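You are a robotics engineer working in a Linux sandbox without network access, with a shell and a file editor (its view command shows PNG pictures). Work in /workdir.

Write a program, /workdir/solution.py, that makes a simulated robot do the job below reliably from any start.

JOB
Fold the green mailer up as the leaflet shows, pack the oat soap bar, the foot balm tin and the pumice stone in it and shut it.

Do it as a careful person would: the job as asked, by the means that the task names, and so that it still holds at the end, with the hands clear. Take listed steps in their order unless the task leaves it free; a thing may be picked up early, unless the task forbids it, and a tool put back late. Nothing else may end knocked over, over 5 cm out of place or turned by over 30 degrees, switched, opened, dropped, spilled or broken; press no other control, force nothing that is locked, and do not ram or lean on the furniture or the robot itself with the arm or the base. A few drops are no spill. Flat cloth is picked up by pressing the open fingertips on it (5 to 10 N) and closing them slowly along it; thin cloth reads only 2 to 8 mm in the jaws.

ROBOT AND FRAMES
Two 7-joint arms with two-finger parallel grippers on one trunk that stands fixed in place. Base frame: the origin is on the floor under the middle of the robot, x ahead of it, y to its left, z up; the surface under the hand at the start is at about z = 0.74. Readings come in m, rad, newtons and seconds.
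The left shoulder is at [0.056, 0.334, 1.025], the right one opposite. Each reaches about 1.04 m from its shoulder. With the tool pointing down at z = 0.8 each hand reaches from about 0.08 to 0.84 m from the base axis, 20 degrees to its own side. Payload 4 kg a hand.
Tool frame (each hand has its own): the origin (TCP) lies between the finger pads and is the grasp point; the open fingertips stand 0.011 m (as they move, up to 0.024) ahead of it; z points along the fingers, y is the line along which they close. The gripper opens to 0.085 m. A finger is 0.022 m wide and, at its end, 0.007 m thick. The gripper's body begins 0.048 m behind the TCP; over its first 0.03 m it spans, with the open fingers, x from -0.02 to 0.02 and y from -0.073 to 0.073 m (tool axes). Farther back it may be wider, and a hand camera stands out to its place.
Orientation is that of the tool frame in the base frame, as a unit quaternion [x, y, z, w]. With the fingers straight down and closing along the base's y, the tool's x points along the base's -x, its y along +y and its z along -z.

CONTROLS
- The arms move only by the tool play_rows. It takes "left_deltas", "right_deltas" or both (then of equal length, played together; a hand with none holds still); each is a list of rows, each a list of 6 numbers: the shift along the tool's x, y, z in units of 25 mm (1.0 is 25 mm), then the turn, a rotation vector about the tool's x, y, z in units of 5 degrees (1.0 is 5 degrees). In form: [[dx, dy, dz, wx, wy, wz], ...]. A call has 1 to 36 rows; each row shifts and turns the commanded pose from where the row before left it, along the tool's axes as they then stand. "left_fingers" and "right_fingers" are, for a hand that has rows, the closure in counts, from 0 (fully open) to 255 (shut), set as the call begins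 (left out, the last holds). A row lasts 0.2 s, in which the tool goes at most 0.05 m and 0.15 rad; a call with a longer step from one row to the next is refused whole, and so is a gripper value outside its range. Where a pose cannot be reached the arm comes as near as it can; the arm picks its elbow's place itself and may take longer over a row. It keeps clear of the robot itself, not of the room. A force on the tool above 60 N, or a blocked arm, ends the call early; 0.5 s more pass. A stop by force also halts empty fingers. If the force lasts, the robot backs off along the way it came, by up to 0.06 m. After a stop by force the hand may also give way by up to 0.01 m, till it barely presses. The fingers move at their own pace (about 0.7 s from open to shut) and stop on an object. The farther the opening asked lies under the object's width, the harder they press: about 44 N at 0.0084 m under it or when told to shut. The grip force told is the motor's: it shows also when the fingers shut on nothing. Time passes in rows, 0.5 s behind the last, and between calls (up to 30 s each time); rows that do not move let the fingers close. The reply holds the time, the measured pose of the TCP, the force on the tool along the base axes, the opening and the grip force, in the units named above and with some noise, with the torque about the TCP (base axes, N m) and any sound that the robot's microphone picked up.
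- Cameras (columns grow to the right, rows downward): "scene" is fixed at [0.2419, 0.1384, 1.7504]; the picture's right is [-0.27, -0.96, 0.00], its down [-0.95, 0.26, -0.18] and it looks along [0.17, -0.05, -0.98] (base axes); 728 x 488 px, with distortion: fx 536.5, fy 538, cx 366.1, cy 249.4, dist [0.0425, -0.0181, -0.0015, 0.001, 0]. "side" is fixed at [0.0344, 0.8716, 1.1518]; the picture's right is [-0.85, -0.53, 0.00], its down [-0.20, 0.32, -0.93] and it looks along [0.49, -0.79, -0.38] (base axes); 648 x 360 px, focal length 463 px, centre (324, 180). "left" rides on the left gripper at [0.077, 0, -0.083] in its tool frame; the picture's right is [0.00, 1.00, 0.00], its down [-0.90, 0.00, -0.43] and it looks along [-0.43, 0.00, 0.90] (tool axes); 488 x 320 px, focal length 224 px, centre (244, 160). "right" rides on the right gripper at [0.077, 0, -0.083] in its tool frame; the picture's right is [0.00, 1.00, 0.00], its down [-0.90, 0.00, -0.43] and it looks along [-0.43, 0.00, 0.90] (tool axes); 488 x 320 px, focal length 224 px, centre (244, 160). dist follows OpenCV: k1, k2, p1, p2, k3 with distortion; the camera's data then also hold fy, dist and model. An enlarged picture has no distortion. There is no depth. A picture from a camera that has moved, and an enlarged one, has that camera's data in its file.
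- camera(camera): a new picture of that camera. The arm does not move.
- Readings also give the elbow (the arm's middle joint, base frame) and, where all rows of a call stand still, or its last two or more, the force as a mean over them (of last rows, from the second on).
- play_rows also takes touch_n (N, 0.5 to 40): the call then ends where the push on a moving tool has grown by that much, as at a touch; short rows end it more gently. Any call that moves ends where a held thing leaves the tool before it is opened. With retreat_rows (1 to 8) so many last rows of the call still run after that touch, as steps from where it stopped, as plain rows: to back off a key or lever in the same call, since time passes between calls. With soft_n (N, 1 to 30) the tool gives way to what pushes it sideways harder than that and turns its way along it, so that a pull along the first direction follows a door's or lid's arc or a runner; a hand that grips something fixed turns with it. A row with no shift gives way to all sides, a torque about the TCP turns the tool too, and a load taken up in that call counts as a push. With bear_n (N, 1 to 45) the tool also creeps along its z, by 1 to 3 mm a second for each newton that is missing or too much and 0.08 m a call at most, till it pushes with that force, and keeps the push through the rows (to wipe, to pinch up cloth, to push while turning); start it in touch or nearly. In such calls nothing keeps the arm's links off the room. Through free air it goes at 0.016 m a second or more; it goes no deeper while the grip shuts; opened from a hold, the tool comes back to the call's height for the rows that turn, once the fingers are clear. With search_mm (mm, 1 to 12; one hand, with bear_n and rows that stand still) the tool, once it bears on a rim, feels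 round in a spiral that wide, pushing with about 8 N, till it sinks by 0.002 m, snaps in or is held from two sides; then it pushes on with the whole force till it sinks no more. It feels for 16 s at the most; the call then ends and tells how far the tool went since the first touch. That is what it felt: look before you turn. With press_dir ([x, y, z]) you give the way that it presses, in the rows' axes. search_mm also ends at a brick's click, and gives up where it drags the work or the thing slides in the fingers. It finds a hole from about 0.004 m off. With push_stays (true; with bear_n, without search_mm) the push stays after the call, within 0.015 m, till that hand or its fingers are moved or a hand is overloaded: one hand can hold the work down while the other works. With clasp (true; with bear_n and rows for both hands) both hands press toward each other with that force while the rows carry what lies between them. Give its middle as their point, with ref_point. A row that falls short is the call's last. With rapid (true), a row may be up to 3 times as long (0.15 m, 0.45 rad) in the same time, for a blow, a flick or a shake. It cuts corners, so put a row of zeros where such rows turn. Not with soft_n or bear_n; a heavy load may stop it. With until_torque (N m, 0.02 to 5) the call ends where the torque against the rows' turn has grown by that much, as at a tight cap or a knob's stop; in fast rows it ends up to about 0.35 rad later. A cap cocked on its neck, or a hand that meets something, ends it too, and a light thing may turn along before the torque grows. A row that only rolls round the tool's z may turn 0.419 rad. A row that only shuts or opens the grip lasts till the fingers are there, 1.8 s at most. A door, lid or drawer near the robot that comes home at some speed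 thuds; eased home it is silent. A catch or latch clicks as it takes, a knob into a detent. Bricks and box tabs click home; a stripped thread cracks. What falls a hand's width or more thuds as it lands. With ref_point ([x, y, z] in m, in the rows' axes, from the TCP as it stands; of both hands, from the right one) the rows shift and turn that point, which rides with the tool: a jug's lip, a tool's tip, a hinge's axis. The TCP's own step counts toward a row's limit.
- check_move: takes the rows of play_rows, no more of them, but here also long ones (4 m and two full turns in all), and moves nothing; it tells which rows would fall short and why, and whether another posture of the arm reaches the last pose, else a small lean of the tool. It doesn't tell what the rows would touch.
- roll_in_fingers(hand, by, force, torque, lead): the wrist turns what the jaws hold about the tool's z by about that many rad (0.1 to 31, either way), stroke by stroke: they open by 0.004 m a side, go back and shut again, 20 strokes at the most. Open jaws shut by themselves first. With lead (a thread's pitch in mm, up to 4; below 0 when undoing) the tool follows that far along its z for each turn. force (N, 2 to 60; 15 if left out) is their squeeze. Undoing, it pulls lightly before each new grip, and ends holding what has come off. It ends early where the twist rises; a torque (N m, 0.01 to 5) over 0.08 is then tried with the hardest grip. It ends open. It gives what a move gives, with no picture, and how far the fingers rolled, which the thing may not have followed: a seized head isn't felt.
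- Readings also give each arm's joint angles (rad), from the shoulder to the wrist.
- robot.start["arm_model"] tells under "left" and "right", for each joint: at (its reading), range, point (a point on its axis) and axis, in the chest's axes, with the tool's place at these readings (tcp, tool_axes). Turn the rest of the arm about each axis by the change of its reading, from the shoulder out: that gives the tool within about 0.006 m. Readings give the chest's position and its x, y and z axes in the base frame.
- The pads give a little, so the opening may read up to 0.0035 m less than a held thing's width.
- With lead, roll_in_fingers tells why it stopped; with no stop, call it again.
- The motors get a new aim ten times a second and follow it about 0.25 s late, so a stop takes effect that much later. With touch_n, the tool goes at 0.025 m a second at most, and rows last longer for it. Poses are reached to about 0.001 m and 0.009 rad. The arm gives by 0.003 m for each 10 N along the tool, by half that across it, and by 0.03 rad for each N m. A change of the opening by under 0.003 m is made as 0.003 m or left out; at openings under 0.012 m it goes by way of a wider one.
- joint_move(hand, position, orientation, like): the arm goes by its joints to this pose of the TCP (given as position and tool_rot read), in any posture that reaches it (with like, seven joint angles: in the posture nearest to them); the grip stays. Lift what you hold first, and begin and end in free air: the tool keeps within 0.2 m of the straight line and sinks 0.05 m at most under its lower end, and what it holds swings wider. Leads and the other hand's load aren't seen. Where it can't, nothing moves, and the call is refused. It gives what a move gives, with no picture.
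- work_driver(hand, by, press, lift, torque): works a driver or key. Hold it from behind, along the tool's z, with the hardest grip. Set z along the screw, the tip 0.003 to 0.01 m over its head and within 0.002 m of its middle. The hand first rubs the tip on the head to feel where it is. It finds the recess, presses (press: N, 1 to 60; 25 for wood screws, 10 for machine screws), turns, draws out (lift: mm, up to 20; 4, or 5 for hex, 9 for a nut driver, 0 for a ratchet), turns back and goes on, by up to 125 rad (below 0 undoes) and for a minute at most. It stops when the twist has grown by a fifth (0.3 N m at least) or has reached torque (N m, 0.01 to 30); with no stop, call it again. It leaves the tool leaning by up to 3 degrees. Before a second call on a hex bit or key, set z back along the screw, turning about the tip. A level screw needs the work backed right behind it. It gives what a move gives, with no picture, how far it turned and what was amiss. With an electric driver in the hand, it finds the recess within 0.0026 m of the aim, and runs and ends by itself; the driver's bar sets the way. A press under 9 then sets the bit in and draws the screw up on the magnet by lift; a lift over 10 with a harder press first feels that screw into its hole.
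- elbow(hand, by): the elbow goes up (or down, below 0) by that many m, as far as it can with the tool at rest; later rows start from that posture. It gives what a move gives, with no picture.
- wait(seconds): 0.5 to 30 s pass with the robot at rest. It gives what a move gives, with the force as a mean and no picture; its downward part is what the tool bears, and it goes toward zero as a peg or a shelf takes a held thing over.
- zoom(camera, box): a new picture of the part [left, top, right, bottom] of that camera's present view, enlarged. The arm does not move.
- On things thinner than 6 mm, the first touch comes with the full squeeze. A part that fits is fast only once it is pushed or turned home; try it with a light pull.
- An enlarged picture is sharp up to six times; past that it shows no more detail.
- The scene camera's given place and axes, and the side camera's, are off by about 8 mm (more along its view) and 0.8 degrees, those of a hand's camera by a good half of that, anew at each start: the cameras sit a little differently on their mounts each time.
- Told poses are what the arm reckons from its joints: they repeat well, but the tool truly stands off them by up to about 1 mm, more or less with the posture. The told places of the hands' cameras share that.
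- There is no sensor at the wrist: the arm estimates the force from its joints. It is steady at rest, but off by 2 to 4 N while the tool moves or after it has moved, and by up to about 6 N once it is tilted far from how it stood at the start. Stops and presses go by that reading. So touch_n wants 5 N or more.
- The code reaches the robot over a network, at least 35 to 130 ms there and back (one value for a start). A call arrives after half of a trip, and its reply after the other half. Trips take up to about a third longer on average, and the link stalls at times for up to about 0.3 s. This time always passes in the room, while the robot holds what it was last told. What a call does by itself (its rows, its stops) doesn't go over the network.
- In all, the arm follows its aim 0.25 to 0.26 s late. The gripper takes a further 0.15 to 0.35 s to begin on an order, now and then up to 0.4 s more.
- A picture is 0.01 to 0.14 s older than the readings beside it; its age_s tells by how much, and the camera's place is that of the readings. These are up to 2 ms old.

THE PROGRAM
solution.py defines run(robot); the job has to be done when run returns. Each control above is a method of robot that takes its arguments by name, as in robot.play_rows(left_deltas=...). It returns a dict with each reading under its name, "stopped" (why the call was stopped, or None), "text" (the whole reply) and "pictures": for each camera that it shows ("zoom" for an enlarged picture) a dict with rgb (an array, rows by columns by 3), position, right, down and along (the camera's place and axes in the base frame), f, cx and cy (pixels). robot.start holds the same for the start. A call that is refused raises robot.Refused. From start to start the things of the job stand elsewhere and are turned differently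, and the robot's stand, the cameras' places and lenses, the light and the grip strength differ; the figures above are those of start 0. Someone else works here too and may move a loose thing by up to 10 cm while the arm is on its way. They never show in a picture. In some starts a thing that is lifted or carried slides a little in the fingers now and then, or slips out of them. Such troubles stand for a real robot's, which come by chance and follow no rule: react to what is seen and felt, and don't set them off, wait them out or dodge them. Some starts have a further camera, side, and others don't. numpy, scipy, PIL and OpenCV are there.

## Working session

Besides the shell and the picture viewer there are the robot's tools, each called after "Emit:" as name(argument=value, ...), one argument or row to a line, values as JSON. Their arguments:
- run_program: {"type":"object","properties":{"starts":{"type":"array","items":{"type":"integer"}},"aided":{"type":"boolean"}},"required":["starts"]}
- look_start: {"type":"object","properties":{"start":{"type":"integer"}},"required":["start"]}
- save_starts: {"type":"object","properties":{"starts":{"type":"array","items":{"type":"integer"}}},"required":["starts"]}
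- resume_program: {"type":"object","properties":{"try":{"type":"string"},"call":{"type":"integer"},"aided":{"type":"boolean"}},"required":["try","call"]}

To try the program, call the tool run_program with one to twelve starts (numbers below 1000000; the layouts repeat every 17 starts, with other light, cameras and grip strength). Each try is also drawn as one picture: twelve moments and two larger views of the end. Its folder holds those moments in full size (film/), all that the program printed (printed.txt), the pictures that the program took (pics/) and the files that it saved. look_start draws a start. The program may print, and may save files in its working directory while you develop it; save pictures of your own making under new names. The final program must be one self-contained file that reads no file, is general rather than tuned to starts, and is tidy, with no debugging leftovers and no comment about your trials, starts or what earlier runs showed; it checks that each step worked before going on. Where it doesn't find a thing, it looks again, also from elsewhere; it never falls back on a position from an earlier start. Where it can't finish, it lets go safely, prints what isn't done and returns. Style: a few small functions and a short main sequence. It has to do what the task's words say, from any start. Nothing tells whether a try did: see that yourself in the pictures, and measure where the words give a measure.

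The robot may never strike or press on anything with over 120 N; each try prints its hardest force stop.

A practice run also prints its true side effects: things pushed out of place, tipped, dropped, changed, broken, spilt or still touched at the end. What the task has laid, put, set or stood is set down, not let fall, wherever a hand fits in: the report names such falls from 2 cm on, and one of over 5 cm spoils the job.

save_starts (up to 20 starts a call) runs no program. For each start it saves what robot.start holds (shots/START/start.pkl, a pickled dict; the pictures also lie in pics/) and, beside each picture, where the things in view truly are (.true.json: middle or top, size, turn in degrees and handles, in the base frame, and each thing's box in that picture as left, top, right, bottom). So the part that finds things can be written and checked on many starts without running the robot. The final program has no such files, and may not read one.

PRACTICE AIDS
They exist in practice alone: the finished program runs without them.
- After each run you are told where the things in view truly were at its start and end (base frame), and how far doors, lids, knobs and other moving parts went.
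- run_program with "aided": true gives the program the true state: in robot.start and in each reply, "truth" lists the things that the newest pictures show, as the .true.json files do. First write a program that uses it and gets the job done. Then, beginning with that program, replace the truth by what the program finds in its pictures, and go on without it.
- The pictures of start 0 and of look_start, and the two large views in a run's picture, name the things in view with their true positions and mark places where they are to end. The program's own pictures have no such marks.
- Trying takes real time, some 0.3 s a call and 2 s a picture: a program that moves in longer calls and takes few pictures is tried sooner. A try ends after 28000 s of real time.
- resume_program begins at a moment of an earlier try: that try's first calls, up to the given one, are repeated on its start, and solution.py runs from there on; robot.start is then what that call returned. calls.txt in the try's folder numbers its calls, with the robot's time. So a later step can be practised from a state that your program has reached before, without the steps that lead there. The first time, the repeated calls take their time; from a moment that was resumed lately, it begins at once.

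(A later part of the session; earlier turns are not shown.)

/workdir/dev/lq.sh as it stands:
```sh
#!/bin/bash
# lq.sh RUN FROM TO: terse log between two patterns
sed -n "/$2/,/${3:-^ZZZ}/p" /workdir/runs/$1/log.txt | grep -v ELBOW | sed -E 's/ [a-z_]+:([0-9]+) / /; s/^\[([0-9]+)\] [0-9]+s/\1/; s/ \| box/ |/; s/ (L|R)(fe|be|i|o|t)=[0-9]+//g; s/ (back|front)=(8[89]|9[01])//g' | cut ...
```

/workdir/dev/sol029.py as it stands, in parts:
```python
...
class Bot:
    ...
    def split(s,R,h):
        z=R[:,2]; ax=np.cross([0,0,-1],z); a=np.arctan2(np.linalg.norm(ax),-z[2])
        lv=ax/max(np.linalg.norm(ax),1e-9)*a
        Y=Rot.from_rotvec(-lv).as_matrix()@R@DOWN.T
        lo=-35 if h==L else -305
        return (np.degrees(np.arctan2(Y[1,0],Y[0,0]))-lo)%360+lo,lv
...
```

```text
truly, at the end (base frame, m): green mailer middle [0.445, 0.221, 0.741], turned -83.0 degrees; oat soap bar middle [0.452, 0.172, 0.754], turned 6.0 degrees; green mailer inside top [0.449, 0.222, 0.743], turned -83.0 degrees; foot balm tin middle [0.428, 0.219, 0.754], turned -93.0 degrees; pumice stone middle [0.44, 0.267, 0.754], turned 7.0 degrees; green mailer right wall top middle [0.455, 0.137, 0.799], turned to 92.1 degrees (shut 90.0, open 0.0); green mailer lid middle [0.446, 0.221, 0.798], turned to 90.5 degrees (shut 90.0, open 0.0); green mailer tuck flap middle [0.394, 0.215, 0.771], turned to 89.0 degrees (shut 90.0, open 0.0); green mailer front wall middle [0.391, 0.215, 0.77], turned to 89.3 degrees (shut 90.0, open 0.0); green mailer right front ear middle [0.425, 0.133, 0.769], turned to 89.5 degrees (shut 90.0, open 0.0); green mailer right lid wing middle [0.455, 0.145, 0.777], turned to 88.9 degrees (shut 90.0, open 0.0); green mailer right inner wall middle [0.455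, 0.141, 0.771], turned to 87.2 degrees (shut 90.0, open 0.0); green mailer right outer wall middle [0.455, 0.133, 0.771], turned to 89.5 degrees (shut 90.0, open 0.0); green mailer left wall top middle [0.435, 0.306, 0.8], turned to 88.4 degrees (shut 90.0, open 0.0); green mailer right back ear middle [0.485, 0.14, 0.769], turned to 89.5 degrees (shut 90.0, open 0.0); green mailer left outer wall middle [0.435, 0.309, 0.771], turned to 89.5 degrees (shut 90.0, open 0.0)
truly, parts that move: green mailer right lid wing turns from 90 (shut) to 0 (open) degrees: 0 at the start, 0 to 123.8 on the way, 88.9 at the end; green mailer lid turns from 90 (shut) to 0 (open) degrees: -0 at the start, -0.4 to 90.5 on the way, 90.5 at the end; green mailer right back ear turns from 90 (shut) to 0 (open) degrees: 0 at the start, 0 to 159.1 on the way, 89.5 at the end; green mailer back wall turns from 90 (shut) to 0 (open) degrees: -0 at the start, -0 to 91.3 on the way, 91.3 at the end; green mailer tuck flap turns from 90 (shut) to 0 (open) degrees: -0 at the start, -0 to 115.6 on the way, 89 at the end; green mailer right outer wall turns from 90 (shut) to 0 (open) degrees: -0 at the start, -0 to 90.5 on the way, 89.5 at the end; green mailer left lid wing turns from 90 (shut) to 0 (open) degrees: 0 at the start, -0.3 to 153.2 on the way, 91.4 at the end; green mailer right wall top turns from 90 (shut) to 0 (open) degrees: 0 at the start, 0 to 99.4 on the way, 92.1 at the end
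The mailer is folded, packed and shut.

start 125: the program ran to its end; ended at 459 s after 313 calls; force stops 0; side effects: none; picture: runs/051_start125/film.png
truly, at the start (base frame, m): green mailer middle [0.388, 0.148, 0.741], turned -100.0 degrees; oat soap bar middle [0.516, -0.153, 0.755], turned 95.0 degrees; green mailer inside top [0.392, 0.147, 0.743], turned -100.0 degrees; foot balm tin middle [0.438, -0.16, 0.754], turned 95.0 degrees; pumice stone middle [0.36, -0.166, 0.755], turned 95.0 degrees; gift tray middle [0.438, -0.16, 0.746], turned 95.0 degrees; green mailer left back ear middle [0.488, 0.24, 0.741], turned to 0.0 degrees (shut 90.0, open 0.0); green mailer left outer wall middle [0.409, 0.264, 0.741], turned to -0.0 degrees (shut 90.0, open 0.0); green mailer left lid wing middle [0.568, 0.215, 0.741], turned to 0.0 degrees (shut 90.0, open 0.0); green mailer left wall top middle [0.415, 0.296, 0.741], turned to 0.0 degrees (shut 90.0, open 0.0); green mailer left inner wall middle [0.42, 0.327, 0.741], turned to 0.0 degrees (shut 90.0, open 0.0); green mailer right inner wall middle [0.355, -0.031, 0.741], turned to 0.0 degrees (shut 90.0, open 0.0); green mailer back wall middle [0.47, 0.133, 0.741], turned to -0.0 degrees (shut 90.0, open 0.0); green mailer right lid wing middle [0.533, 0.022, 0.741], turned to 0.0 degrees (shut 90.0, open 0.0); green mailer right back ear middle [0.449, 0.027, 0.741], turned to 0.0 degrees (shut 90.0, open 0.0); green mailer lid middle [0.55, 0.119, 0.741], turned to -0.0 degrees (shut 90.0, open 0.0)
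truly, at the end (base frame, m): green mailer middle [0.44, 0.22, 0.741], turned -85.0 degrees; oat soap bar middle [0.445, 0.171, 0.754], turned -176.0 degrees; green mailer inside top [0.444, 0.221, 0.743], turned -85.0 degrees; foot balm tin middle [0.42, 0.22, 0.754], turned 100.0 degrees; pumice stone middle [0.438, 0.268, 0.754], turned -175.0 degrees; green mailer right wall top middle [0.447, 0.135, 0.799], turned to 92.7 degrees (shut 90.0, open 0.0); green mailer lid middle [0.441, 0.22, 0.799], turned to 89.6 degrees (shut 90.0, open 0.0); green mailer tuck flap middle [0.389, 0.216, 0.773], turned to 90.0 degrees (shut 90.0, open 0.0); green mailer front wall middle [0.386, 0.216, 0.77], turned to 89.3 degrees (shut 90.0, open 0.0); green mailer right lid wing middle [0.447, 0.143, 0.778], turned to 88.9 degrees (shut 90.0, open 0.0); green mailer right front ear middle [0.417, 0.133, 0.769], turned to 89.5 degrees (shut 90.0, open 0.0); green mailer right inner wall middle [0.447, 0.139, 0.771], turned to 86.6 degrees (shut 90.0, open 0.0); green mailer right outer wall middle [0.447, 0.132, 0.771], turned to 89.5 degrees (shut 90.0, open 0.0); green mailer left wall top middle [0.433, 0.305, 0.8], turned to 90.0 degrees (shut 90.0, open 0.0); green mailer right back ear middle [0.477, 0.138, 0.769], turned to 89.5 degrees (shut 90.0, open 0.0); green mailer left outer wall middle [0.433, 0.309, 0.771], turned to 89.5 degrees (shut 90.0, open 0.0)
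truly, parts that move: green mailer left back ear turns from 90 (shut) to 0 (open) degrees: 0 at the start, 0 to 161 on the way, 89.5 at the end; green mailer left outer wall turns from 90 (shut) to 0 (open) degrees: -0 at the start, -0 to 90.4 on the way, 89.5 at the end; green mailer left lid wing turns from 90 (shut) to 0 (open) degrees: 0 at the start, -0.4 to 150.8 on the way, 89.6 at the end; green mailer left wall top turns from 90 (shut) to 0 (open) degrees: 0 at the start, -0.4 to 99.1 on the way, 90 at the end; green mailer left inner wall turns from 90 (shut) to 0 (open) degrees: 0 at the start, 0 to 109.1 on the way, 89.3 at the end; green mailer right inner wall turns from 90 (shut) to 0 (open) degrees: 0 at the start, 0 to 106.7 on the way, 86.6 at the end; green mailer back wall turns from 90 (shut) to 0 (open) degrees: -0 at the start, -0 to 91.3 on the way, 91.1 at the end; green mailer right lid wing turns from 90 (shut) to 0 (open) degrees: 0 at the start, 0 to 125.9 on the way, 88.9 at the end
The mailer is folded, packed and shut.

start 126: the program ran to its end; ended at 476 s after 305 calls; force stops 0; side effects: none; picture: runs/051_start126/film.png
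truly, at the start (base frame, m): green mailer middle [0.377, 0.326, 0.741], turned -72.0 degrees; oat soap bar middle [0.405, -0.039, 0.755], turned -89.0 degrees; green mailer inside top [0.381, 0.327, 0.743], turned -72.0 degrees; foot balm tin middle [0.483, -0.038, 0.754], turned -89.0 degrees; pumice stone middle [0.561, -0.037, 0.755], turned -89.0 degrees; green mailer lid middle [0.534, 0.377, 0.741], turned to -0.0 degrees (shut 90.0, open 0.0); green mailer back wall middle [0.456, 0.352, 0.741], turned to -0.0 degrees (shut 90.0, open 0.0); green mailer left lid wing middle [0.504, 0.471, 0.741], turned to 0.0 degrees (shut 90.0, open 0.0); green mailer tuck flap middle [0.607, 0.401, 0.741], turned to -0.0 degrees (shut 90.0, open 0.0); green mailer right lid wing middle [0.565, 0.284, 0.741], turned to 0.0 degrees (shut 90.0, open 0.0); green mailer left back ear middle [0.421, 0.455, 0.741], turned to 0.0 degrees (shut 90.0, open 0.0); green mailer right back ear middle [0.489, 0.248, 0.741], turned to 0.0 degrees (shut 90.0, open 0.0); gift tray middle [0.483, -0.038, 0.746], turned -89.0 degrees; green mailer left outer wall middle [0.341, 0.438, 0.741], turned to -0.0 degrees (shut 90.0, open 0.0); green mailer right outer wall middle [0.414, 0.214, 0.741], turned to -0.0 degrees (shut 90.0, open 0.0); green mailer left wall top middle [0.331, 0.468, 0.741], turned to 0.0 degrees (shut 90.0, open 0.0)
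truly, at the end (base frame, m): green mailer middle [0.473, 0.219, 0.741], turned -83.0 degrees; oat soap bar middle [0.483, 0.17, 0.754], turned 7.0 degrees; green mailer inside top [0.477, 0.219, 0.743], turned -83.0 degrees; foot balm tin middle [0.453, 0.216, 0.754], turned -83.0 degrees; pumice stone middle [0.468, 0.267, 0.754], turned 6.0 degrees; green mailer right wall top middle [0.483, 0.134, 0.799], turned to 92.7 degrees (shut 90.0, open 0.0); green mailer lid middle [0.473, 0.219, 0.798], turned to 90.2 degrees (shut 90.0, open 0.0); green mailer tuck flap middle [0.422, 0.213, 0.772], turned to 89.4 degrees (shut 90.0, open 0.0); green mailer front wall middle [0.419, 0.212, 0.77], turned to 89.3 degrees (shut 90.0, open 0.0); green mailer right front ear middle [0.452, 0.131, 0.769], turned to 89.5 degrees (shut 90.0, open 0.0); green mailer right lid wing middle [0.482, 0.142, 0.777], turned to 88.9 degrees (shut 90.0, open 0.0); green mailer right inner wall middle [0.482, 0.138, 0.771], turned to 86.6 degrees (shut 90.0, open 0.0); green mailer right outer wall middle [0.483, 0.131, 0.771], turned to 89.5 degrees (shut 90.0, open 0.0); green mailer left wall top middle [0.463, 0.303, 0.799], turned to 92.8 degrees (shut 90.0, open 0.0); green mailer right back ear middle [0.512, 0.138, 0.769], turned to 89.5 degrees (shut 90.0, open 0.0); green mailer left outer wall middle [0.463, 0.307, 0.771], turned to 89.5 degrees (shut 90.0, open 0.0)
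truly, parts that move: green mailer lid turns from 90 (shut) to 0 (open) degrees: -0 at the start, -0.9 to 90.2 on the way, 90.2 at the end; green mailer back wall turns from 90 (shut) to 0 (open) degrees: -0 at the start, -0 to 91.3 on the way, 91.1 at the end; green mailer left lid wing turns from 90 (shut) to 0 (open) degrees: 0 at the start, -0.1 to 151.6 on the way, 90.3 at the end; green mailer tuck flap turns from 90 (shut) to 0 (open) degrees: -0 at the start, -0 to 114.7 on the way, 89.4 at the end; green mailer right lid wing turns from 90 (shut) to 0 (open) degrees: 0 at the start, 0 to 119.1 on the way, 88.9 at the end; green mailer left back ear turns from 90 (shut) to 0 (open) degrees: 0 at the start, 0 to 166.4 on the way, 89.5 at the end; green mailer right back ear turns from 90 (shut) to 0 (open) degrees: 0 at the start, 0 to 159.8 on the way, 89.5 at the end; green mailer left outer wall turns from 90 (shut) to 0 (open) degrees: -0 at the start, -0 to 90.4 on the way, 89.5 at the end
The mailer is folded, packed and shut.

start 127: the program ran to its end; ended at 473 s after 326 calls; force stops 0; side effects: none; picture: runs/051_start127/film.png
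truly, at the start (base frame, m): green mailer middle [0.476, 0.163, 0.741], turned -70.0 degrees; oat soap bar middle [0.563, -0.139, 0.755], turned 87.0 degrees; green mailer inside top [0.48, 0.164, 0.743], turned -70.0 degrees; foot balm tin middle [0.485, -0.135, 0.754], turned 87.0 degrees; pumice stone middle [0.407, -0.132, 0.755], turned 87.0 degrees; green mailer back wall middle [0.554, 0.191, 0.741], turned to -0.0 degrees (shut 90.0, open 0.0); green mailer left back ear middle [0.515, 0.293, 0.741], turned to 0.0 degrees (shut 90.0, open 0.0); green mailer left outer wall middle [0.436, 0.273, 0.741], turned to -0.0 degrees (shut 90.0, open 0.0); green mailer left wall top middle [0.425, 0.304, 0.741], turned to 0.0 degrees (shut 90.0, open 0.0); green mailer front wall middle [0.398, 0.135, 0.741], turned to 0.0 degrees (shut 90.0, open 0.0); green mailer left front ear middle [0.362, 0.237, 0.741], turned to -0.0 degrees (shut 90.0, open 0.0); green mailer left lid wing middle [0.597, 0.311, 0.741], turned to 0.0 degrees (shut 90.0, open 0.0); green mailer lid middle [0.63, 0.219, 0.741], turned to -0.0 degrees (shut 90.0, open 0.0); green mailer left inner wall middle [0.414, 0.334, 0.741], turned to 0.0 degrees (shut 90.0, open 0.0); gift tray middle [0.485, -0.135, 0.746], turned 87.0 degrees; green mailer right back ear middle [0.59, 0.089, 0.741], turned to 0.0 degrees (shut 90.0, open 0.0)
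truly, at the end (base frame, m): green mailer middle [0.473, 0.221, 0.741], turned -82.0 degrees; oat soap bar middle [0.483, 0.172, 0.754], turned -174.0 degrees; green mailer inside top [0.477, 0.221, 0.743], turned -82.0 degrees; foot balm tin middle [0.455, 0.219, 0.754], turned 93.0 degrees; pumice stone middle [0.47, 0.269, 0.754], turned -175.0 degrees; green mailer right wall top middle [0.484, 0.136, 0.799], turned to 92.7 degrees (shut 90.0, open 0.0); green mailer lid middle [0.473, 0.221, 0.798], turned to 90.7 degrees (shut 90.0, open 0.0); green mailer tuck flap middle [0.422, 0.214, 0.771], turned to 88.9 degrees (shut 90.0, open 0.0); green mailer front wall middle [0.419, 0.214, 0.77], turned to 89.2 degrees (shut 90.0, open 0.0); green mailer right front ear middle [0.453, 0.132, 0.769], turned to 89.5 degrees (shut 90.0, open 0.0); green mailer right lid wing middle [0.483, 0.144, 0.777], turned to 88.9 degrees (shut 90.0, open 0.0); green mailer right inner wall middle [0.483, 0.14, 0.771], turned to 86.6 degrees (shut 90.0, open 0.0); green mailer right outer wall middle [0.484, 0.133, 0.771], turned to 89.5 degrees (shut 90.0, open 0.0); green mailer left wall top middle [0.462, 0.305, 0.8], turned to 88.6 degrees (shut 90.0, open 0.0); green mailer right back ear middle [0.513, 0.14, 0.769], turned to 89.5 degrees (shut 90.0, open 0.0); green mailer back wall middle [0.526, 0.228, 0.771], turned to 91.2 degrees (shut 90.0, open 0.0)
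truly, parts that move: green mailer back wall turns from 90 (shut) to 0 (open) degrees: -0 at the start, -0 to 91.3 on the way, 91.2 at the end; green mailer left back ear turns from 90 (shut) to 0 (open) degrees: 0 at the start, 0 to 161.9 on the way, 89.5 at the end; green mailer left outer wall turns from 90 (shut) to 0 (open) degrees: -0 at the start, -0 to 90.4 on the way, 89.5 at the end; green mailer left wall top turns from 90 (shut) to 0 (open) degrees: 0 at the start, 0 to 99.3 on the way, 88.6 at the end; green mailer front wall turns from 90 (shut) to 0 (open) degrees: 0 at the start, 0 to 90.9 on the way, 89.2 at the end; green mailer left front ear turns from 90 (shut) to 0 (open) degrees: -0 at the start, -0 to 159.8 on the way, 89.5 at the end; green mailer left lid wing turns from 90 (shut) to 0 (open) degrees: 0 at the start, -0.3 to 149.4 on the way, 88.9 at the end; green mailer lid turns from 90 (shut) to 0 (open) degrees: -0 at the start, -0.1 to 90.7 on the way, 90.7 at the end
The mailer is folded, packed and shut.

start 128: the program ran to its end; ended at 496 s after 330 calls; force stops 0; side effects: none; picture: runs/051_start128/film.png
truly, at the start (base frame, m): green mailer middle [0.391, 0.302, 0.741], turned -108.0 degrees; oat soap bar middle [0.518, -0.055, 0.755], turned 138.0 degrees; green mailer inside top [0.394, 0.301, 0.743], turned -108.0 degrees; foot balm tin middle [0.466, -0.113, 0.754], turned 138.0 degrees; pumice stone middle [0.414, -0.171, 0.755], turned 138.0 degrees; green mailer left back ear middle [0.502, 0.38, 0.741], turned to 0.0 degrees (shut 90.0, open 0.0); green mailer left lid wing middle [0.578, 0.344, 0.741], turned to 0.0 degrees (shut 90.0, open 0.0); green mailer left outer wall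 middle [0.427, 0.414, 0.741], turned to -0.0 degrees (shut 90.0, open 0.0); green mailer left wall top middle [0.437, 0.445, 0.741], turned to 0.0 degrees (shut 90.0, open 0.0); green mailer back wall middle [0.47, 0.276, 0.741], turned to -0.0 degrees (shut 90.0, open 0.0); green mailer left inner wall middle [0.447, 0.475, 0.741], turned to 0.0 degrees (shut 90.0, open 0.0); green mailer lid middle [0.547, 0.251, 0.741], turned to -0.0 degrees (shut 90.0, open 0.0); green mailer left front ear middle [0.347, 0.431, 0.741], turned to -0.0 degrees (shut 90.0, open 0.0); green mailer tuck flap middle [0.621, 0.227, 0.741], turned to -0.0 degrees (shut 90.0, open 0.0); green mailer front wall middle [0.312, 0.328, 0.741], turned to 0.0 degrees (shut 90.0, open 0.0); green mailer right back ear middle [0.434, 0.174, 0.741], turned to 0.0 degrees (shut 90.0, open 0.0)
truly, at the end (base frame, m): green mailer middle [0.478, 0.215, 0.741], turned -83.0 degrees; oat soap bar middle [0.486, 0.165, 0.754], turned -175.0 degrees; green mailer inside top [0.482, 0.215, 0.743], turned -83.0 degrees; foot balm tin middle [0.461, 0.214, 0.754], turned 144.0 degrees; pumice stone middle [0.48, 0.262, 0.754], turned -176.0 degrees; green mailer right wall top middle [0.489, 0.13, 0.799], turned to 92.7 degrees (shut 90.0, open 0.0); green mailer lid middle [0.478, 0.215, 0.798], turned to 90.2 degrees (shut 90.0, open 0.0); green mailer tuck flap middle [0.427, 0.209, 0.771], turned to 89.4 degrees (shut 90.0, open 0.0); green mailer front wall middle [0.424, 0.208, 0.77], turned to 89.2 degrees (shut 90.0, open 0.0); green mailer right lid wing middle [0.488, 0.138, 0.777], turned to 88.9 degrees (shut 90.0, open 0.0); green mailer right front ear middle [0.458, 0.127, 0.769],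 turned to 89.5 degrees (shut 90.0, open 0.0); green mailer right inner wall middle [0.488, 0.134, 0.771], turned to 86.6 degrees (shut 90.0, open 0.0); green mailer right outer wall middle [0.489, 0.127, 0.771], turned to 89.5 degrees (shut 90.0, open 0.0); green mailer left wall top middle [0.468, 0.3, 0.8], turned to 89.5 degrees (shut 90.0, open 0.0); green mailer right back ear middle [0.518, 0.134, 0.769], turned to 89.5 degrees (shut 90.0, open 0.0); green mailer back wall middle [0.531, 0.222, 0.771], turned to 91.1 degrees (shut 90.0, open 0.0)
truly, parts that move: green mailer left back ear turns from 90 (shut) to 0 (open) degrees: 0 at the start, 0 to 163.4 on the way, 89.5 at the end; green mailer left lid wing turns from 90 (shut) to 0 (open) degrees: 0 at the start, -0.8 to 148.7 on the way, 88.9 at the end; green mailer left outer wall turns from 90 (shut) to 0 (open) degrees: -0 at the start, -0 to 90.4 on the way, 89.5 at the end; green mailer left wall top turns from 90 (shut) to 0 (open) degrees: 0 at the start, 0 to 99.4 on the way, 89.5 at the end; green mailer back wall turns from 90 (shut) to 0 (open) degrees: -0 at the start, -0 to 91.3 on the way, 91.1 at the end; green mailer left inner wall turns from 90 (shut) to 0 (open) degrees: 0 at the start, 0 to 101.5 on the way, 89.8 at the end; green mailer lid turns from 90 (shut) to 0 (open) degrees: -0 at the start, -0.2 to 90.2 on the way, 90.2 at the end; green mailer left front ear turns from 90 (shut) to 0 (open) degrees: -0 at the start, -0 to 161.9 on the way, 89.5 at the end
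The mailer is folded, packed and shut.
```

```bash
cd /workdir && ls runs/051_start121 runs/051_start121/film; tail -42 runs/051_start121/calls.txt | cut -c1-210; echo; tail -8 runs/051_start122/calls.txt | cut -c1-400
```

```text
runs/051_start121:
calls.txt
film
film.png
pics
printed.txt
solution.py

runs/051_start121/film:
00_0s.png
01_18s.png
02_34s.png
03_53s.png
04_74s.png
05_97s.png
06_110s.png
07_131s.png
08_155s.png
09_185s.png
10_218s.png
11_249s.png
133 192.4 s play_rows
134 194.1 s play_rows
135 195.5 s play_rows
136 196.5 s play_rows
137 197.4 s play_rows
138 199.3 s play_rows
139 200.3 s play_rows
140 201.8 s play_rows
141 203.3 s play_rows
142 204.9 s play_rows
143 206.2 s play_rows
144 209.6 s play_rows
145 211.1 s elbow
146 211.1 s camera
147 211.2 s camera
148 212.7 s play_rows
149 213.8 s play_rows
150 215.0 s play_rows
151 218.3 s play_rows
152 218.4 s camera
153 218.5 s camera
154 219.9 s play_rows
155 223.1 s play_rows
156 224.5 s play_rows
157 227.7 s play_rows
158 229.1 s play_rows
159 230.1 s play_rows
160 231.0 s play_rows
161 231.7 s play_rows
162 232.5 s play_rows
163 233.9 s play_rows
164 235.4 s play_rows
165 236.8 s play_rows
166 238.3 s play_rows
167 239.1 s play_rows
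168 240.0 s play_rows
169 241.6 s play_rows
170 243.3 s play_rows
171 243.5 s camera
172 243.6 s camera
173 246.9 s play_rows
174 248.7 s play_rows

207 293.3 s play_rows
208 297.2 s play_rows
209 298.4 s play_rows
210 299.4 s play_rows
211 301.0 s play_rows
212 302.4 s play_rows
213 303.5 s play_rows
214 304.5 s play_rows
```

View /workdir/runs/051_start121/film.png

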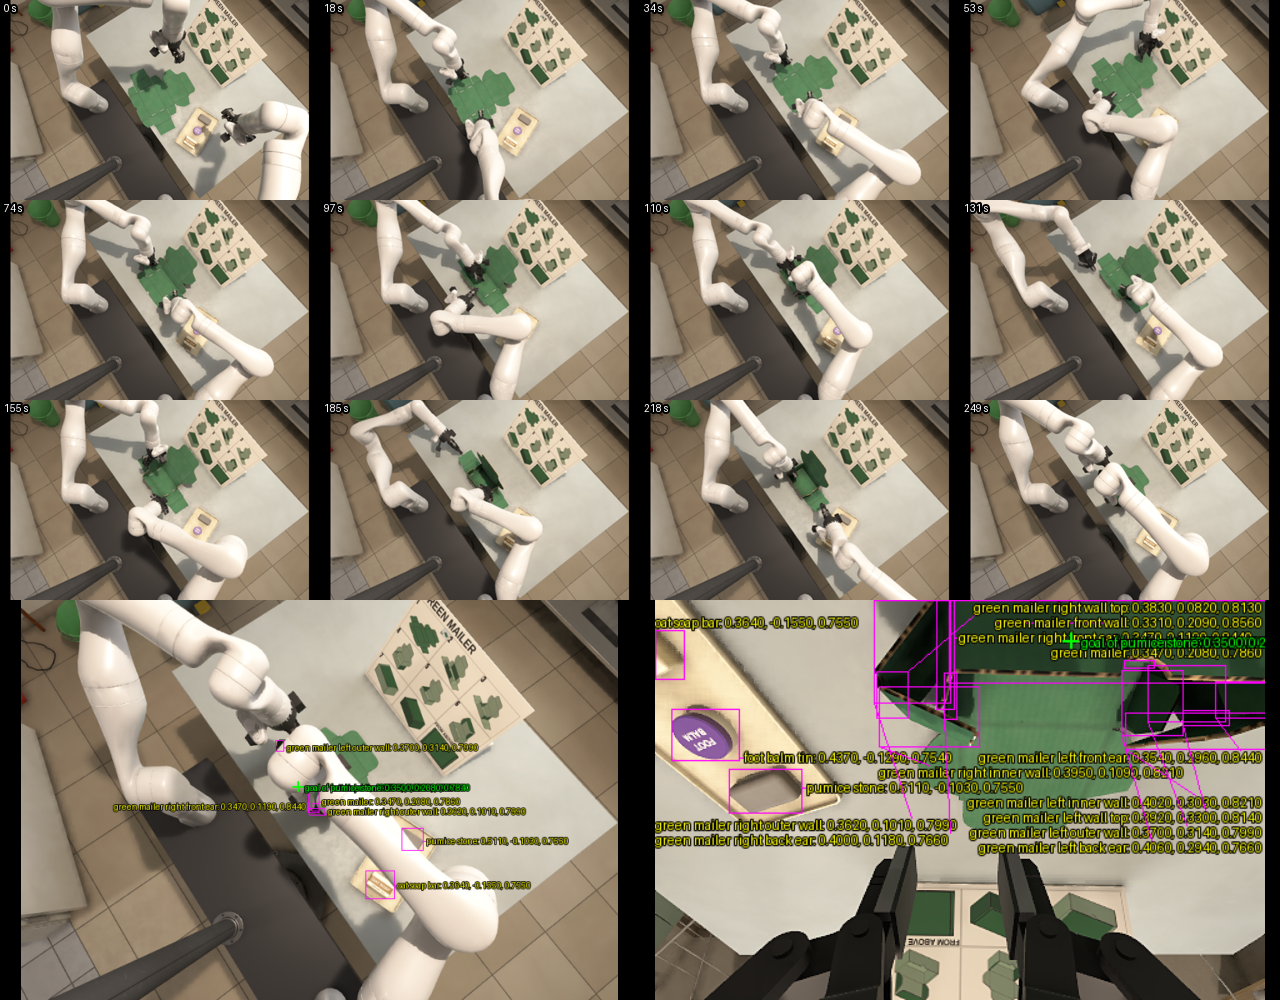

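```bash
cd /workdir && ls runs/051_start121/pics | grep png | tail -40 | tr '\n' ' '; sed -n 95,133p runs/051_start121/calls.txt | awk '{printf "%s:%s:%s ", $1,$2,substr($4,1,4)}'; cat runs/051_start121/pics/$(ls runs/051_start121/pics | grep json | tail -1)
```

```text
046_left.png 047_right.png 050_left.png 051_right.png 058_left.png 059_right.png 064_left.png 065_right.png 070_left.png 071_right.png 074_left.png 075_right.png 086_left.png 087_right.png 092_left.png 093_right.png 099_left.png 100_right.png 106_left.png 107_right.png 110_left.png 111_right.png 118_left.png 119_right.png 125_left.png 126_right.png 130_left.png 131_right.png 139_left.png 140_right.png 147_left.png 148_right.png 153_left.png 154_right.png 174_left.png 175_right.png 181_left.png 182_right.png 202_left.png 203_right.png 95:136.0:play 96:139.5:play 97:139.6:came 98:139.6:came 99:141.0:elbo 100:142.8:play 101:147.2:play 102:150.1:play 103:150.2:came 104:150.2:came 105:155.5:play 106:157.0:elbo 107:157.1:came 108:157.2:came 109:159.5:play 110:160.6:play 111:162.2:play 112:163.0:play 113:164.4:play 114:165.9:play 115:165.9:came 116:166.0:came 117:167.4:play 118:169.7:play 119:171.8:play 120:175.0:play 121:176.1:elbo 122:176.2:came 123:176.2:came 124:177.7:play 125:178.9:play 126:180.0:play 127:183.4:play 128:183.4:came 129:183.5:came 130:185.2:play 131:188.3:play 132:189.3:play 133:192.4:play {"position": [0.3213, 0.1247, 0.9126], "right": [0.003, 1.0, 0.0026], "down": [0.7608, -0.0039, 0.649], "along": [0.649, 0.0, -0.7608], "f": 223.9, "cx": 244.0, "cy": 160.0, "age_s": 0.027}
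```

```bash
cd /workdir && cat > dev/mont.py <<'E'
import sys,cv2,numpy as np,glob
d=glob.glob(f'/workdir/runs/{sys.argv[1]}*')[0]; ims=[]
for n in sys.argv[2].split(','):
    f=glob.glob(f'{d}/pics/{int(n):03d}_*.png')[0]; im=np.uint8(255*(cv2.imread(f)/255)**.7); cv2.putText(im,f.split('/')[-1],(4,14),0,.5,(0,0,255),1); ims.append(im)
while len(ims)%3: ims.append(ims[0]*0)
cv2.imwrite('/tmp/m.png',np.vstack([np.hstack(ims[i:i+3]) for i in range(0,len(ims),3)]))
E
python3 dev/mont.py 051_start121 130,131,139,140,147,148,153,154,174,175,181,182
```

```text
(no output)
```

View /tmp/m.png

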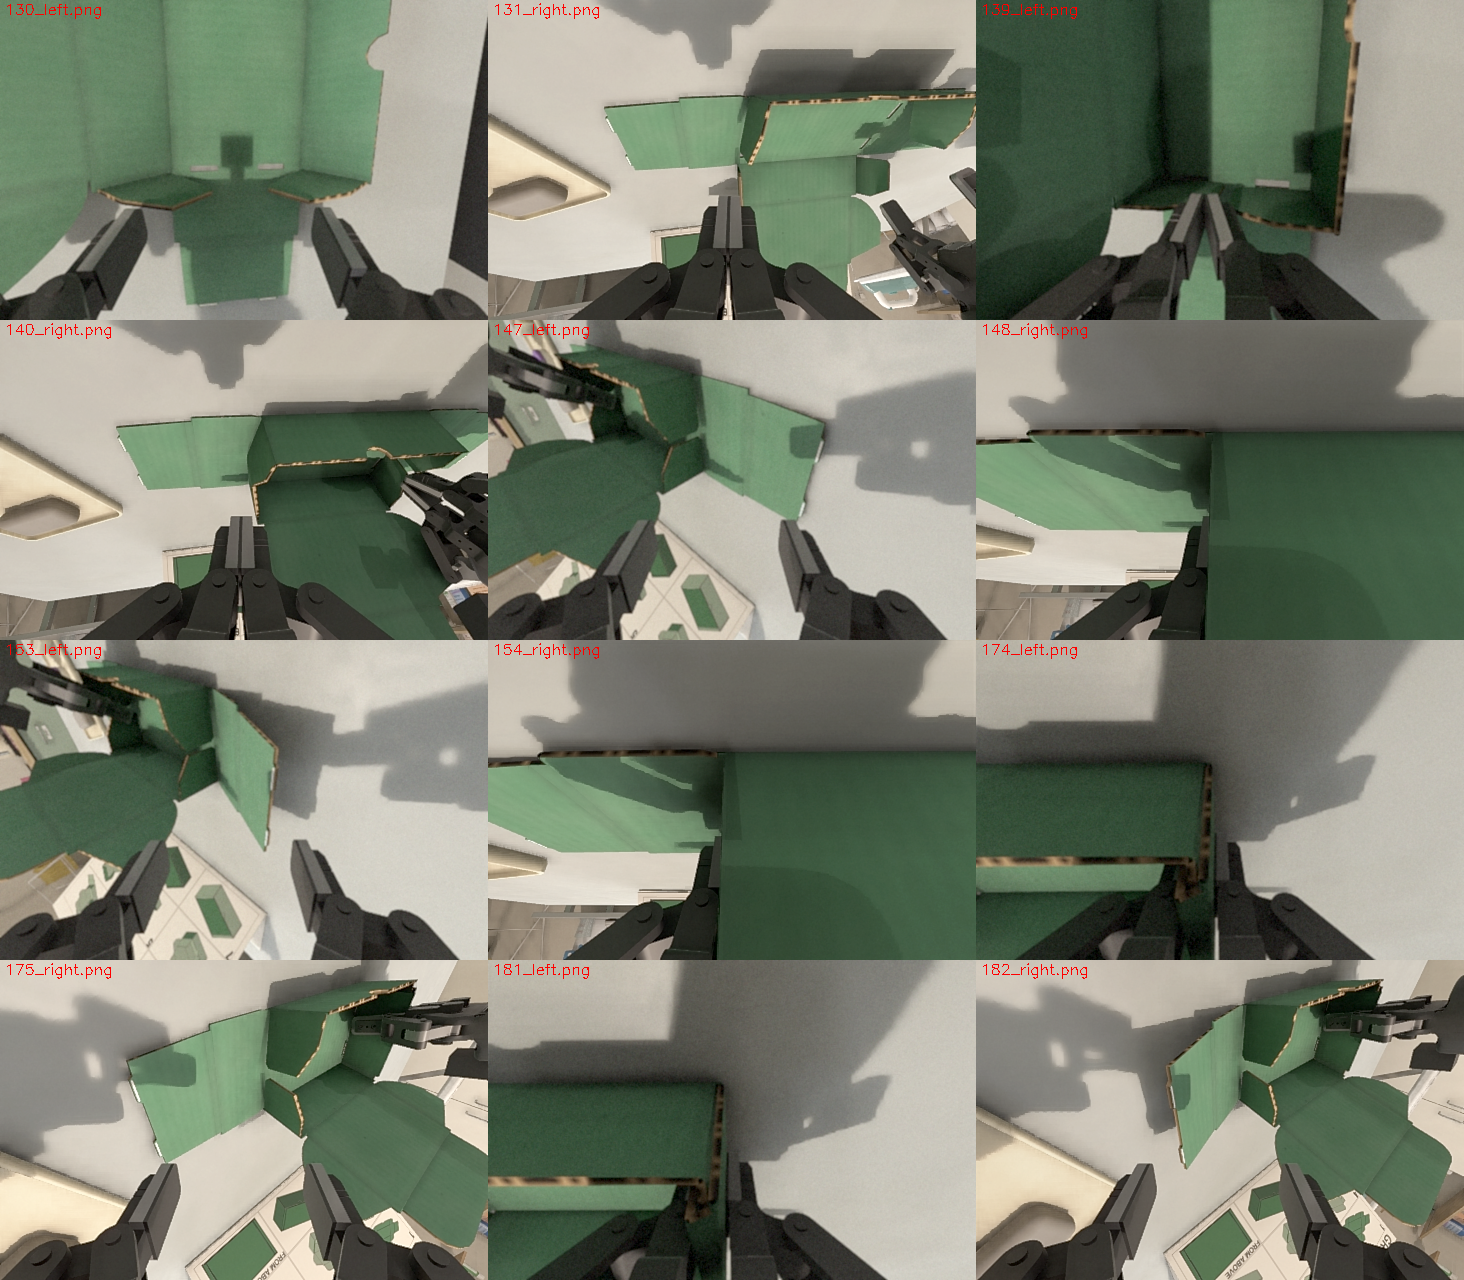

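```bash
cd /workdir && ls runs/051_start119/pics | grep png | tr '\n' ' ' | cut -c300-1100; W=200 dev/lq.sh 049_start113 '== stand_walls' '== roll_right' | cut -c1-170; sed -n '/== stand_walls/,/== roll_right/p' runs/049_start113/log.txt | grep -v ELBOW | sed -n '9,14p' | cut -c1-250
```

```text
4_left.png 055_right.png 060_left.png 061_right.png 065_left.png 066_right.png 077_left.png 078_right.png 083_left.png 084_right.png 090_left.png 091_right.png 097_left.png 098_right.png 101_left.png 102_right.png 109_left.png 110_right.png 116_left.png 117_right.png 121_left.png 122_right.png 129_left.png 130_right.png 137_left.png 138_right.png 143_left.png 144_right.png 164_left.png 165_right.png 171_left.png 172_right.png 191_left.png 192_right.png 206_left.png 207_right.png 213_right.png 218_right.png 220_right.png 236_right.png 241_right.png 243_right.png 259_right.png 264_right.png 266_right.png 279_right.png 286_left.png 287_right.png 290_left.png 291_right.png 303_left.png 304_right.png 317_left.png 318_right.png 323_left.png 324_right.png 334_left.png 335_right.png 340_left.png 34
== stand_walls
95 |l [-92,11,81] F[-2,-1,2] g85/0 |r [120,-70,110] F[0,2,2] g0/21 | 440,218,-90 back=47 front=54 lid=3
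   LOOK[98] err 0.2,-0.2,0.4 q0.99 0.2s/83/83/84/81 back=47/47 front=54/54
99 |l [-92,-6,60] F[-2,1,7] g86/2 | 440,218,-90 back=63 front=56 lid=3
100 |l [-90,-1,57] F[-1,0,6] g63/1 | 440,218,-90 back=65 front=75 lid=3
101 |l [-89,6,52] F[-2,-2,6] g42/0 | 440,218,-90 back=70 front=86 lid=3
102 |l [-88,6,49] F[-1,-1,9] g27/0 | 440,218,-90 back=78 front=87 lid=3
103 |l [-87,7,43] F[-3,0,9] g13/0 | 440,218,-90 front=92 lid=3
   LOOK[105] err 0.1,-0.2,0.4 q0.98 0.4s/89/89/84/81/89 front=92/92
106 |r [88,-18,55] F[0,1,3] g28/0 | 440,218,-90 front=92
107 |r [88,11,14] F[0,-2,2] g28/0 | 440,218,-90
108 |r [85,11,14] F[2,0,2] g3/23 | 440,218,-90 front=92
== roll_left_wall
109 |l [-197,-9,91] F[-3,0,1] g66/0 | 440,218,-90 front=92 lid=3
   LOOK[112] err 0.7,-0.3,0.3 q0.99 0.2s/90/89/90/90/89 front=94/92
113 |l [-196,-9,30] F[-4,-2,-2] g66/0 |r [86,11,15] F[-1,0,2] g3/24 | 440,217,-90 TILT7 front=92
114 |l [-166,-9,30] F[-3,0,1] g66/0 | 440,217,-90 TILT7 front=92
115 |r [84,12,15] F[1,0,0] g3/24 | 440,218,-90 front=92
116 |l [-210,-9,105] F[-3,-2,-1] g66/0 | 440,218,-90 lid=3
   LOOK[118] err 1.9,0.2,0.1 q0.93 0.4s/83/83 Li=-1/1/8/1/90/90/88 front=94/91
119 |l [-223,-5,23] F[-3,-1,0] g0/23 | 440,218,-90
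120 |l [-127,-6,86] F[-3,0,-2] g0/23 | 440,217,-89
121 |l [-125,-5,86] F[-2,-2,0] g54/0 | 440,217,-90
122 |l [-68,-6,35] F[-1,1,2] g55/1 | 439,217,-89
123 |l [-71,-6,24] F[1,0,2] g41/1 | 439,218,-90
124 |l [-78,-6,16] F[-1,1,2] g27/1 | 439,218,-90
125 |l [-83,-5,16] F[-3,1,6] g19/12 | 440,218,-90
126 |l [-86,-6,14] F[-2,1,3] g10/1 | 440,217,-90
    > heard: click, click
127 |l [-86,-6,14] F[-5,0,0] g9/13 | 440,216,-90
== roll_right_wall
   LOOK[105] err 0.1,-0.2,0.4 q0.98 0.4s Lbe=88/89 Lfe=85/89 Rbe=86/84 Rfe=86/81 back=89/89 front=92/92
[106] 160s stand_walls:823 |r [88,-18,55] F[0,1,3] g28/0 | box 440,218,-90 front=92 Lbe=90 Lfe=89 Rbe=84 Rfe=81
[107] 162s stand_walls:824 |r [88,11,14] F[0,-2,2] g28/0 | box 440,218,-90 Lbe=90 Lfe=89 Rbe=84 Rfe=81
[108] 163s stand_walls:825 |r [85,11,14] F[2,0,2] g3/23 | box 440,218,-90 front=92 Lbe=90 Lfe=89 Rbe=90 Rfe=90
== roll_left_wall
[109] 166s lift_side:832 |l [-197,-9,91] F[-3,0,1] g66/0 | box 440,218,-90 back=89 front=92 lid=3 Rbe=90 Rfe=90
```

```bash
cd /workdir && cat > solution.py <<'E'
import numpy as np
def run(robot):
    r = robot.start
    print({k: np.round(v, 4).tolist() for k, v in r.items() if k.endswith(('position', 'gap', 'force', 'tool_rot')) and 'chest' not in k})
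    print([(t['name'].replace('green mailer ', ''), round(t['now'])) if 'now' in t else (t['name'], t['centre'], t['yaw'], t['tilt']) for t in r['truth'] if 'green' in t['name']])
E
```

```text
(no output)
```

Emit:
resume_program(
  try="051_start121",
  call=119,
  aided=true,
)

```text
start 121: the program crashed; ended at 172 s after 0 calls; force stops 0; side effects: gift mailer right front ear is still touched; gift mailer right back ear is still touched; gift mailer left back ear is still touched; gift mailer left front ear is still touched; picture: runs/052_start121/film.png
truly, at the start (base frame, m): green mailer middle [0.327, 0.173, 0.741], turned -98.0 degrees; oat soap bar middle [0.364, -0.155, 0.755], turned -71.0 degrees; green mailer inside top [0.331, 0.172, 0.743], turned -98.0 degrees; foot balm tin middle [0.437, -0.129, 0.754], turned -71.0 degrees; pumice stone middle [0.511, -0.103, 0.755], turned -71.0 degrees; gift tray middle [0.437, -0.129, 0.746], turned -71.0 degrees; green mailer left lid wing middle [0.504, 0.247, 0.741], turned to 0.0 degrees (shut 90.0, open 0.0); green mailer left back ear middle [0.423, 0.269, 0.741], turned to 0.0 degrees (shut 90.0, open 0.0); green mailer lid middle [0.49, 0.15, 0.741], turned to -0.0 degrees (shut 90.0, open 0.0); green mailer back wall middle [0.41, 0.161, 0.741], turned to -0.0 degrees (shut 90.0, open 0.0); green mailer tuck flap middle [0.567, 0.14, 0.741], turned to -0.0 degrees (shut 90.0, open 0.0); green mailer left outer wall middle [0.343, 0.289, 0.741], turned to -0.0 degrees (shut 90.0, open 0.0); green mailer right lid wing middle [0.477, 0.053, 0.741], turned to 0.0 degrees (shut 90.0, open 0.0); green mailer left wall top middle [0.348, 0.321, 0.741], turned to 0.0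 degrees (shut 90.0, open 0.0); green mailer left inner wall middle [0.352, 0.353, 0.741], turned to 0.0 degrees (shut 90.0, open 0.0); green mailer right back ear middle [0.393, 0.054, 0.741], turned to 0.0 degrees (shut 90.0, open 0.0)
truly, at the end (base frame, m): green mailer middle [0.448, 0.229, 0.741], turned -91.0 degrees; oat soap bar middle [0.364, -0.155, 0.755], turned -71.0 degrees; green mailer inside top [0.452, 0.229, 0.743], turned -91.0 degrees; foot balm tin middle [0.437, -0.129, 0.754], turned -71.0 degrees; pumice stone middle [0.511, -0.103, 0.755], turned -71.0 degrees; green mailer right front ear middle [0.414, 0.145, 0.77], turned to 89.6 degrees (shut 90.0, open 0.0); green mailer right back ear middle [0.475, 0.143, 0.768], turned to 89.6 degrees (shut 90.0, open 0.0); green mailer right outer wall middle [0.445, 0.112, 0.742], turned to 0.0 degrees (shut 90.0, open 0.0); green mailer left back ear middle [0.479, 0.313, 0.768], turned to 91.0 degrees (shut 90.0, open 0.0); green mailer left front ear middle [0.418, 0.315, 0.77], turned to 89.5 degrees (shut 90.0, open 0.0); green mailer left outer wall middle [0.45, 0.347, 0.742], turned to 1.6 degrees (shut 90.0, open 0.0); green mailer left lid wing middle [0.499, 0.326, 0.852], turned to -0.3 degrees (shut 90.0, open 0.0); green mailer right wall top middle [0.445, 0.079, 0.742], turned to 0.2 degrees (shut 90.0, open 0.0); green mailer left wall top middle [0.451, 0.379, 0.743], turned to 0.2 degrees (shut 90.0, open 0.0); green mailer right lid wing middle [0.495, 0.13, 0.852], turned to 0.0 degrees (shut 90.0, open 0.0); green mailer front wall middle [0.392, 0.23, 0.77], turned to 87.4 degrees (shut 90.0, open 0.0)
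truly, parts that move: green mailer left lid wing turns from 90 (shut) to 0 (open) degrees: 0 at the start, -0.3 to 0 on the way, -0.3 at the end; green mailer left back ear turns from 90 (shut) to 0 (open) degrees: 0 at the start, 0 to 164.1 on the way, 91 at the end; green mailer lid turns from 90 (shut) to 0 (open) degrees: -0 at the start, -0 to 8.3 on the way, 0.1 at the end; green mailer back wall turns from 90 (shut) to 0 (open) degrees: -0 at the start, -0 to 92.6 on the way, 92.6 at the end; green mailer tuck flap turns from 90 (shut) to 0 (open) degrees: -0 at the start, -0 to 2.2 on the way, 1.4 at the end; green mailer left outer wall turns from 90 (shut) to 0 (open) degrees: -0 at the start, -0 to 1.6 on the way, 1.6 at the end; green mailer right lid wing turns from 90 (shut) to 0 (open) degrees: 0 at the start, 0 to 0 on the way, 0 at the end; green mailer left wall top turns from 90 (shut) to 0 (open) degrees: 0 at the start, 0 to 0.2 on the way, 0.2 at the end
{'left_position': [0.4504, 0.3212, 0.8039], 'left_tool_rot': [-0.677, 0.715, -0.177, 0.003], 'left_force': [0.3, 0.6, 7.4], 'left_mean force': [0.25, 0.85, 7.44], 'left_finger_gap': 0.0141, 'left_gripper_force': 0.1, 'right_position': [0.4413, 0.144, 0.7741], 'right_tool_rot': [0.01, 0.954, -0.003, 0.3], 'right_force': [-0.3, 2.7, 3.1], 'right_mean force': [-0.02, 1.66, 3.16], 'right_finger_gap': 0.0032, 'right_gripper_force': 36.6}
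Traceback (most recent call last):
  File "solution.py", line 5, in run
    print([(t['name'].replace('green mailer ', ''), round(t['now'])) if 'now' in t else (t['name'], t['centre'], t['yaw'], t['tilt']) for t in r['truth'] if 'green' in t['name']])
                                                                                                    ~^^^^^^^^^^
KeyError: 'centre'
```

```bash
cd /workdir && cat > dev/probe.py <<'E'
import numpy as np
def run(robot):
    r = robot.start
    print({k: np.round(v, 4).tolist() for k, v in r.items() if k.endswith(('position', 'gap', 'gripper_force')) and 'chest' not in k})
    print([(t['name'].replace('green mailer ', ''), round(t['now'])) for t in r['truth'] if 'now' in t])
E
cp dev/probe.py solution.py
```

```text
(no output)
```

Emit:
resume_program(
  try="051_start121",
  call=120,
  aided=true,
)

```text
start 121: the program ran to its end; ended at 175 s after 0 calls; force stops 0; side effects: gift mailer right front ear is still touched; gift mailer right back ear is still touched; picture: runs/053_start121/film.png
truly, at the start (base frame, m): green mailer middle [0.327, 0.173, 0.741], turned -98.0 degrees; oat soap bar middle [0.364, -0.155, 0.755], turned -71.0 degrees; green mailer inside top [0.331, 0.172, 0.743], turned -98.0 degrees; foot balm tin middle [0.437, -0.129, 0.754], turned -71.0 degrees; pumice stone middle [0.511, -0.103, 0.755], turned -71.0 degrees; gift tray middle [0.437, -0.129, 0.746], turned -71.0 degrees; green mailer left lid wing middle [0.504, 0.247, 0.741], turned to 0.0 degrees (shut 90.0, open 0.0); green mailer left back ear middle [0.423, 0.269, 0.741], turned to 0.0 degrees (shut 90.0, open 0.0); green mailer lid middle [0.49, 0.15, 0.741], turned to -0.0 degrees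 (shut 90.0, open 0.0); green mailer back wall middle [0.41, 0.161, 0.741], turned to -0.0 degrees (shut 90.0, open 0.0); green mailer tuck flap middle [0.567, 0.14, 0.741], turned to -0.0 degrees (shut 90.0, open 0.0); green mailer left outer wall middle [0.343, 0.289, 0.741], turned to -0.0 degrees (shut 90.0, open 0.0); green mailer right lid wing middle [0.477, 0.053, 0.741], turned to 0.0 degrees (shut 90.0, open 0.0); green mailer left wall top middle [0.348, 0.321, 0.741], turned to 0.0 degrees (shut 90.0, open 0.0); green mailer left inner wall middle [0.352, 0.353, 0.741], turned to 0.0 degrees (shut 90.0, open 0.0); green mailer right back ear middle [0.393, 0.054, 0.741], turned to 0.0 degrees (shut 90.0, open 0.0)
truly, at the end (base frame, m): green mailer middle [0.449, 0.228, 0.742], turned -91.0 degrees; oat soap bar middle [0.364, -0.155, 0.755], turned -71.0 degrees; green mailer inside top [0.453, 0.228, 0.743], turned -91.0 degrees; foot balm tin middle [0.437, -0.129, 0.754], turned -71.0 degrees; pumice stone middle [0.511, -0.103, 0.755], turned -71.0 degrees; green mailer right front ear middle [0.415, 0.144, 0.77], turned to 89.9 degrees (shut 90.0, open 0.0); green mailer right back ear middle [0.476, 0.142, 0.768], turned to 89.9 degrees (shut 90.0, open 0.0); green mailer right outer wall middle [0.446, 0.11, 0.742], turned to 0.0 degrees (shut 90.0, open 0.0); green mailer right wall top middle [0.445, 0.078, 0.742], turned to 0.2 degrees (shut 90.0, open 0.0); green mailer right lid wing middle [0.495, 0.129, 0.852], turned to 0.0 degrees (shut 90.0, open 0.0); green mailer front wall middle [0.393, 0.229, 0.77], turned to 87.4 degrees (shut 90.0, open 0.0); green mailer right inner wall middle [0.444, 0.046, 0.742], turned to -0.0 degrees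 (shut 90.0, open 0.0); green mailer back wall middle [0.501, 0.227, 0.771], turned to 92.5 degrees (shut 90.0, open 0.0); green mailer left inner wall middle [0.453, 0.41, 0.743], turned to -0.0 degrees (shut 90.0, open 0.0); green mailer left wall top middle [0.453, 0.378, 0.742], turned to 0.2 degrees (shut 90.0, open 0.0); green mailer lid middle [0.498, 0.227, 0.852], turned to 0.1 degrees (shut 90.0, open 0.0)
truly, parts that move: green mailer left lid wing turns from 90 (shut) to 0 (open) degrees: 0 at the start, -0.3 to 0 on the way, -0.3 at the end; green mailer left back ear turns from 90 (shut) to 0 (open) degrees: 0 at the start, 0 to 91 on the way, 91 at the end; green mailer lid turns from 90 (shut) to 0 (open) degrees: -0 at the start, -0 to 0.1 on the way, 0.1 at the end; green mailer back wall turns from 90 (shut) to 0 (open) degrees: -0 at the start, -0 to 92.5 on the way, 92.5 at the end; green mailer tuck flap turns from 90 (shut) to 0 (open) degrees: -0 at the start, -0 to -0 on the way, -0 at the end; green mailer left outer wall turns from 90 (shut) to 0 (open) degrees: -0 at the start, -0 to 1.6 on the way, 1.6 at the end; green mailer right lid wing turns from 90 (shut) to 0 (open) degrees: 0 at the start, 0 to 0 on the way, 0 at the end; green mailer left wall top turns from 90 (shut) to 0 (open) degrees: 0 at the start, 0 to 0.2 on the way, 0.2 at the end
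{'left_position': [0.438, 0.4364, 0.8414], 'left_finger_gap': 0.0659, 'left_gripper_force': 0.1, 'right_position': [0.4421, 0.1432, 0.7741], 'right_finger_gap': 0.0029, 'right_gripper_force': 36.9}
[('right front ear', 90), ('right back ear', 90), ('right outer wall', 0), ('right wall top', 0), ('right lid wing', 0), ('front wall', 87), ('right inner wall', 0), ('back wall', 92), ('left inner wall', 0), ('left wall top', 0), ('lid', 0)]
```

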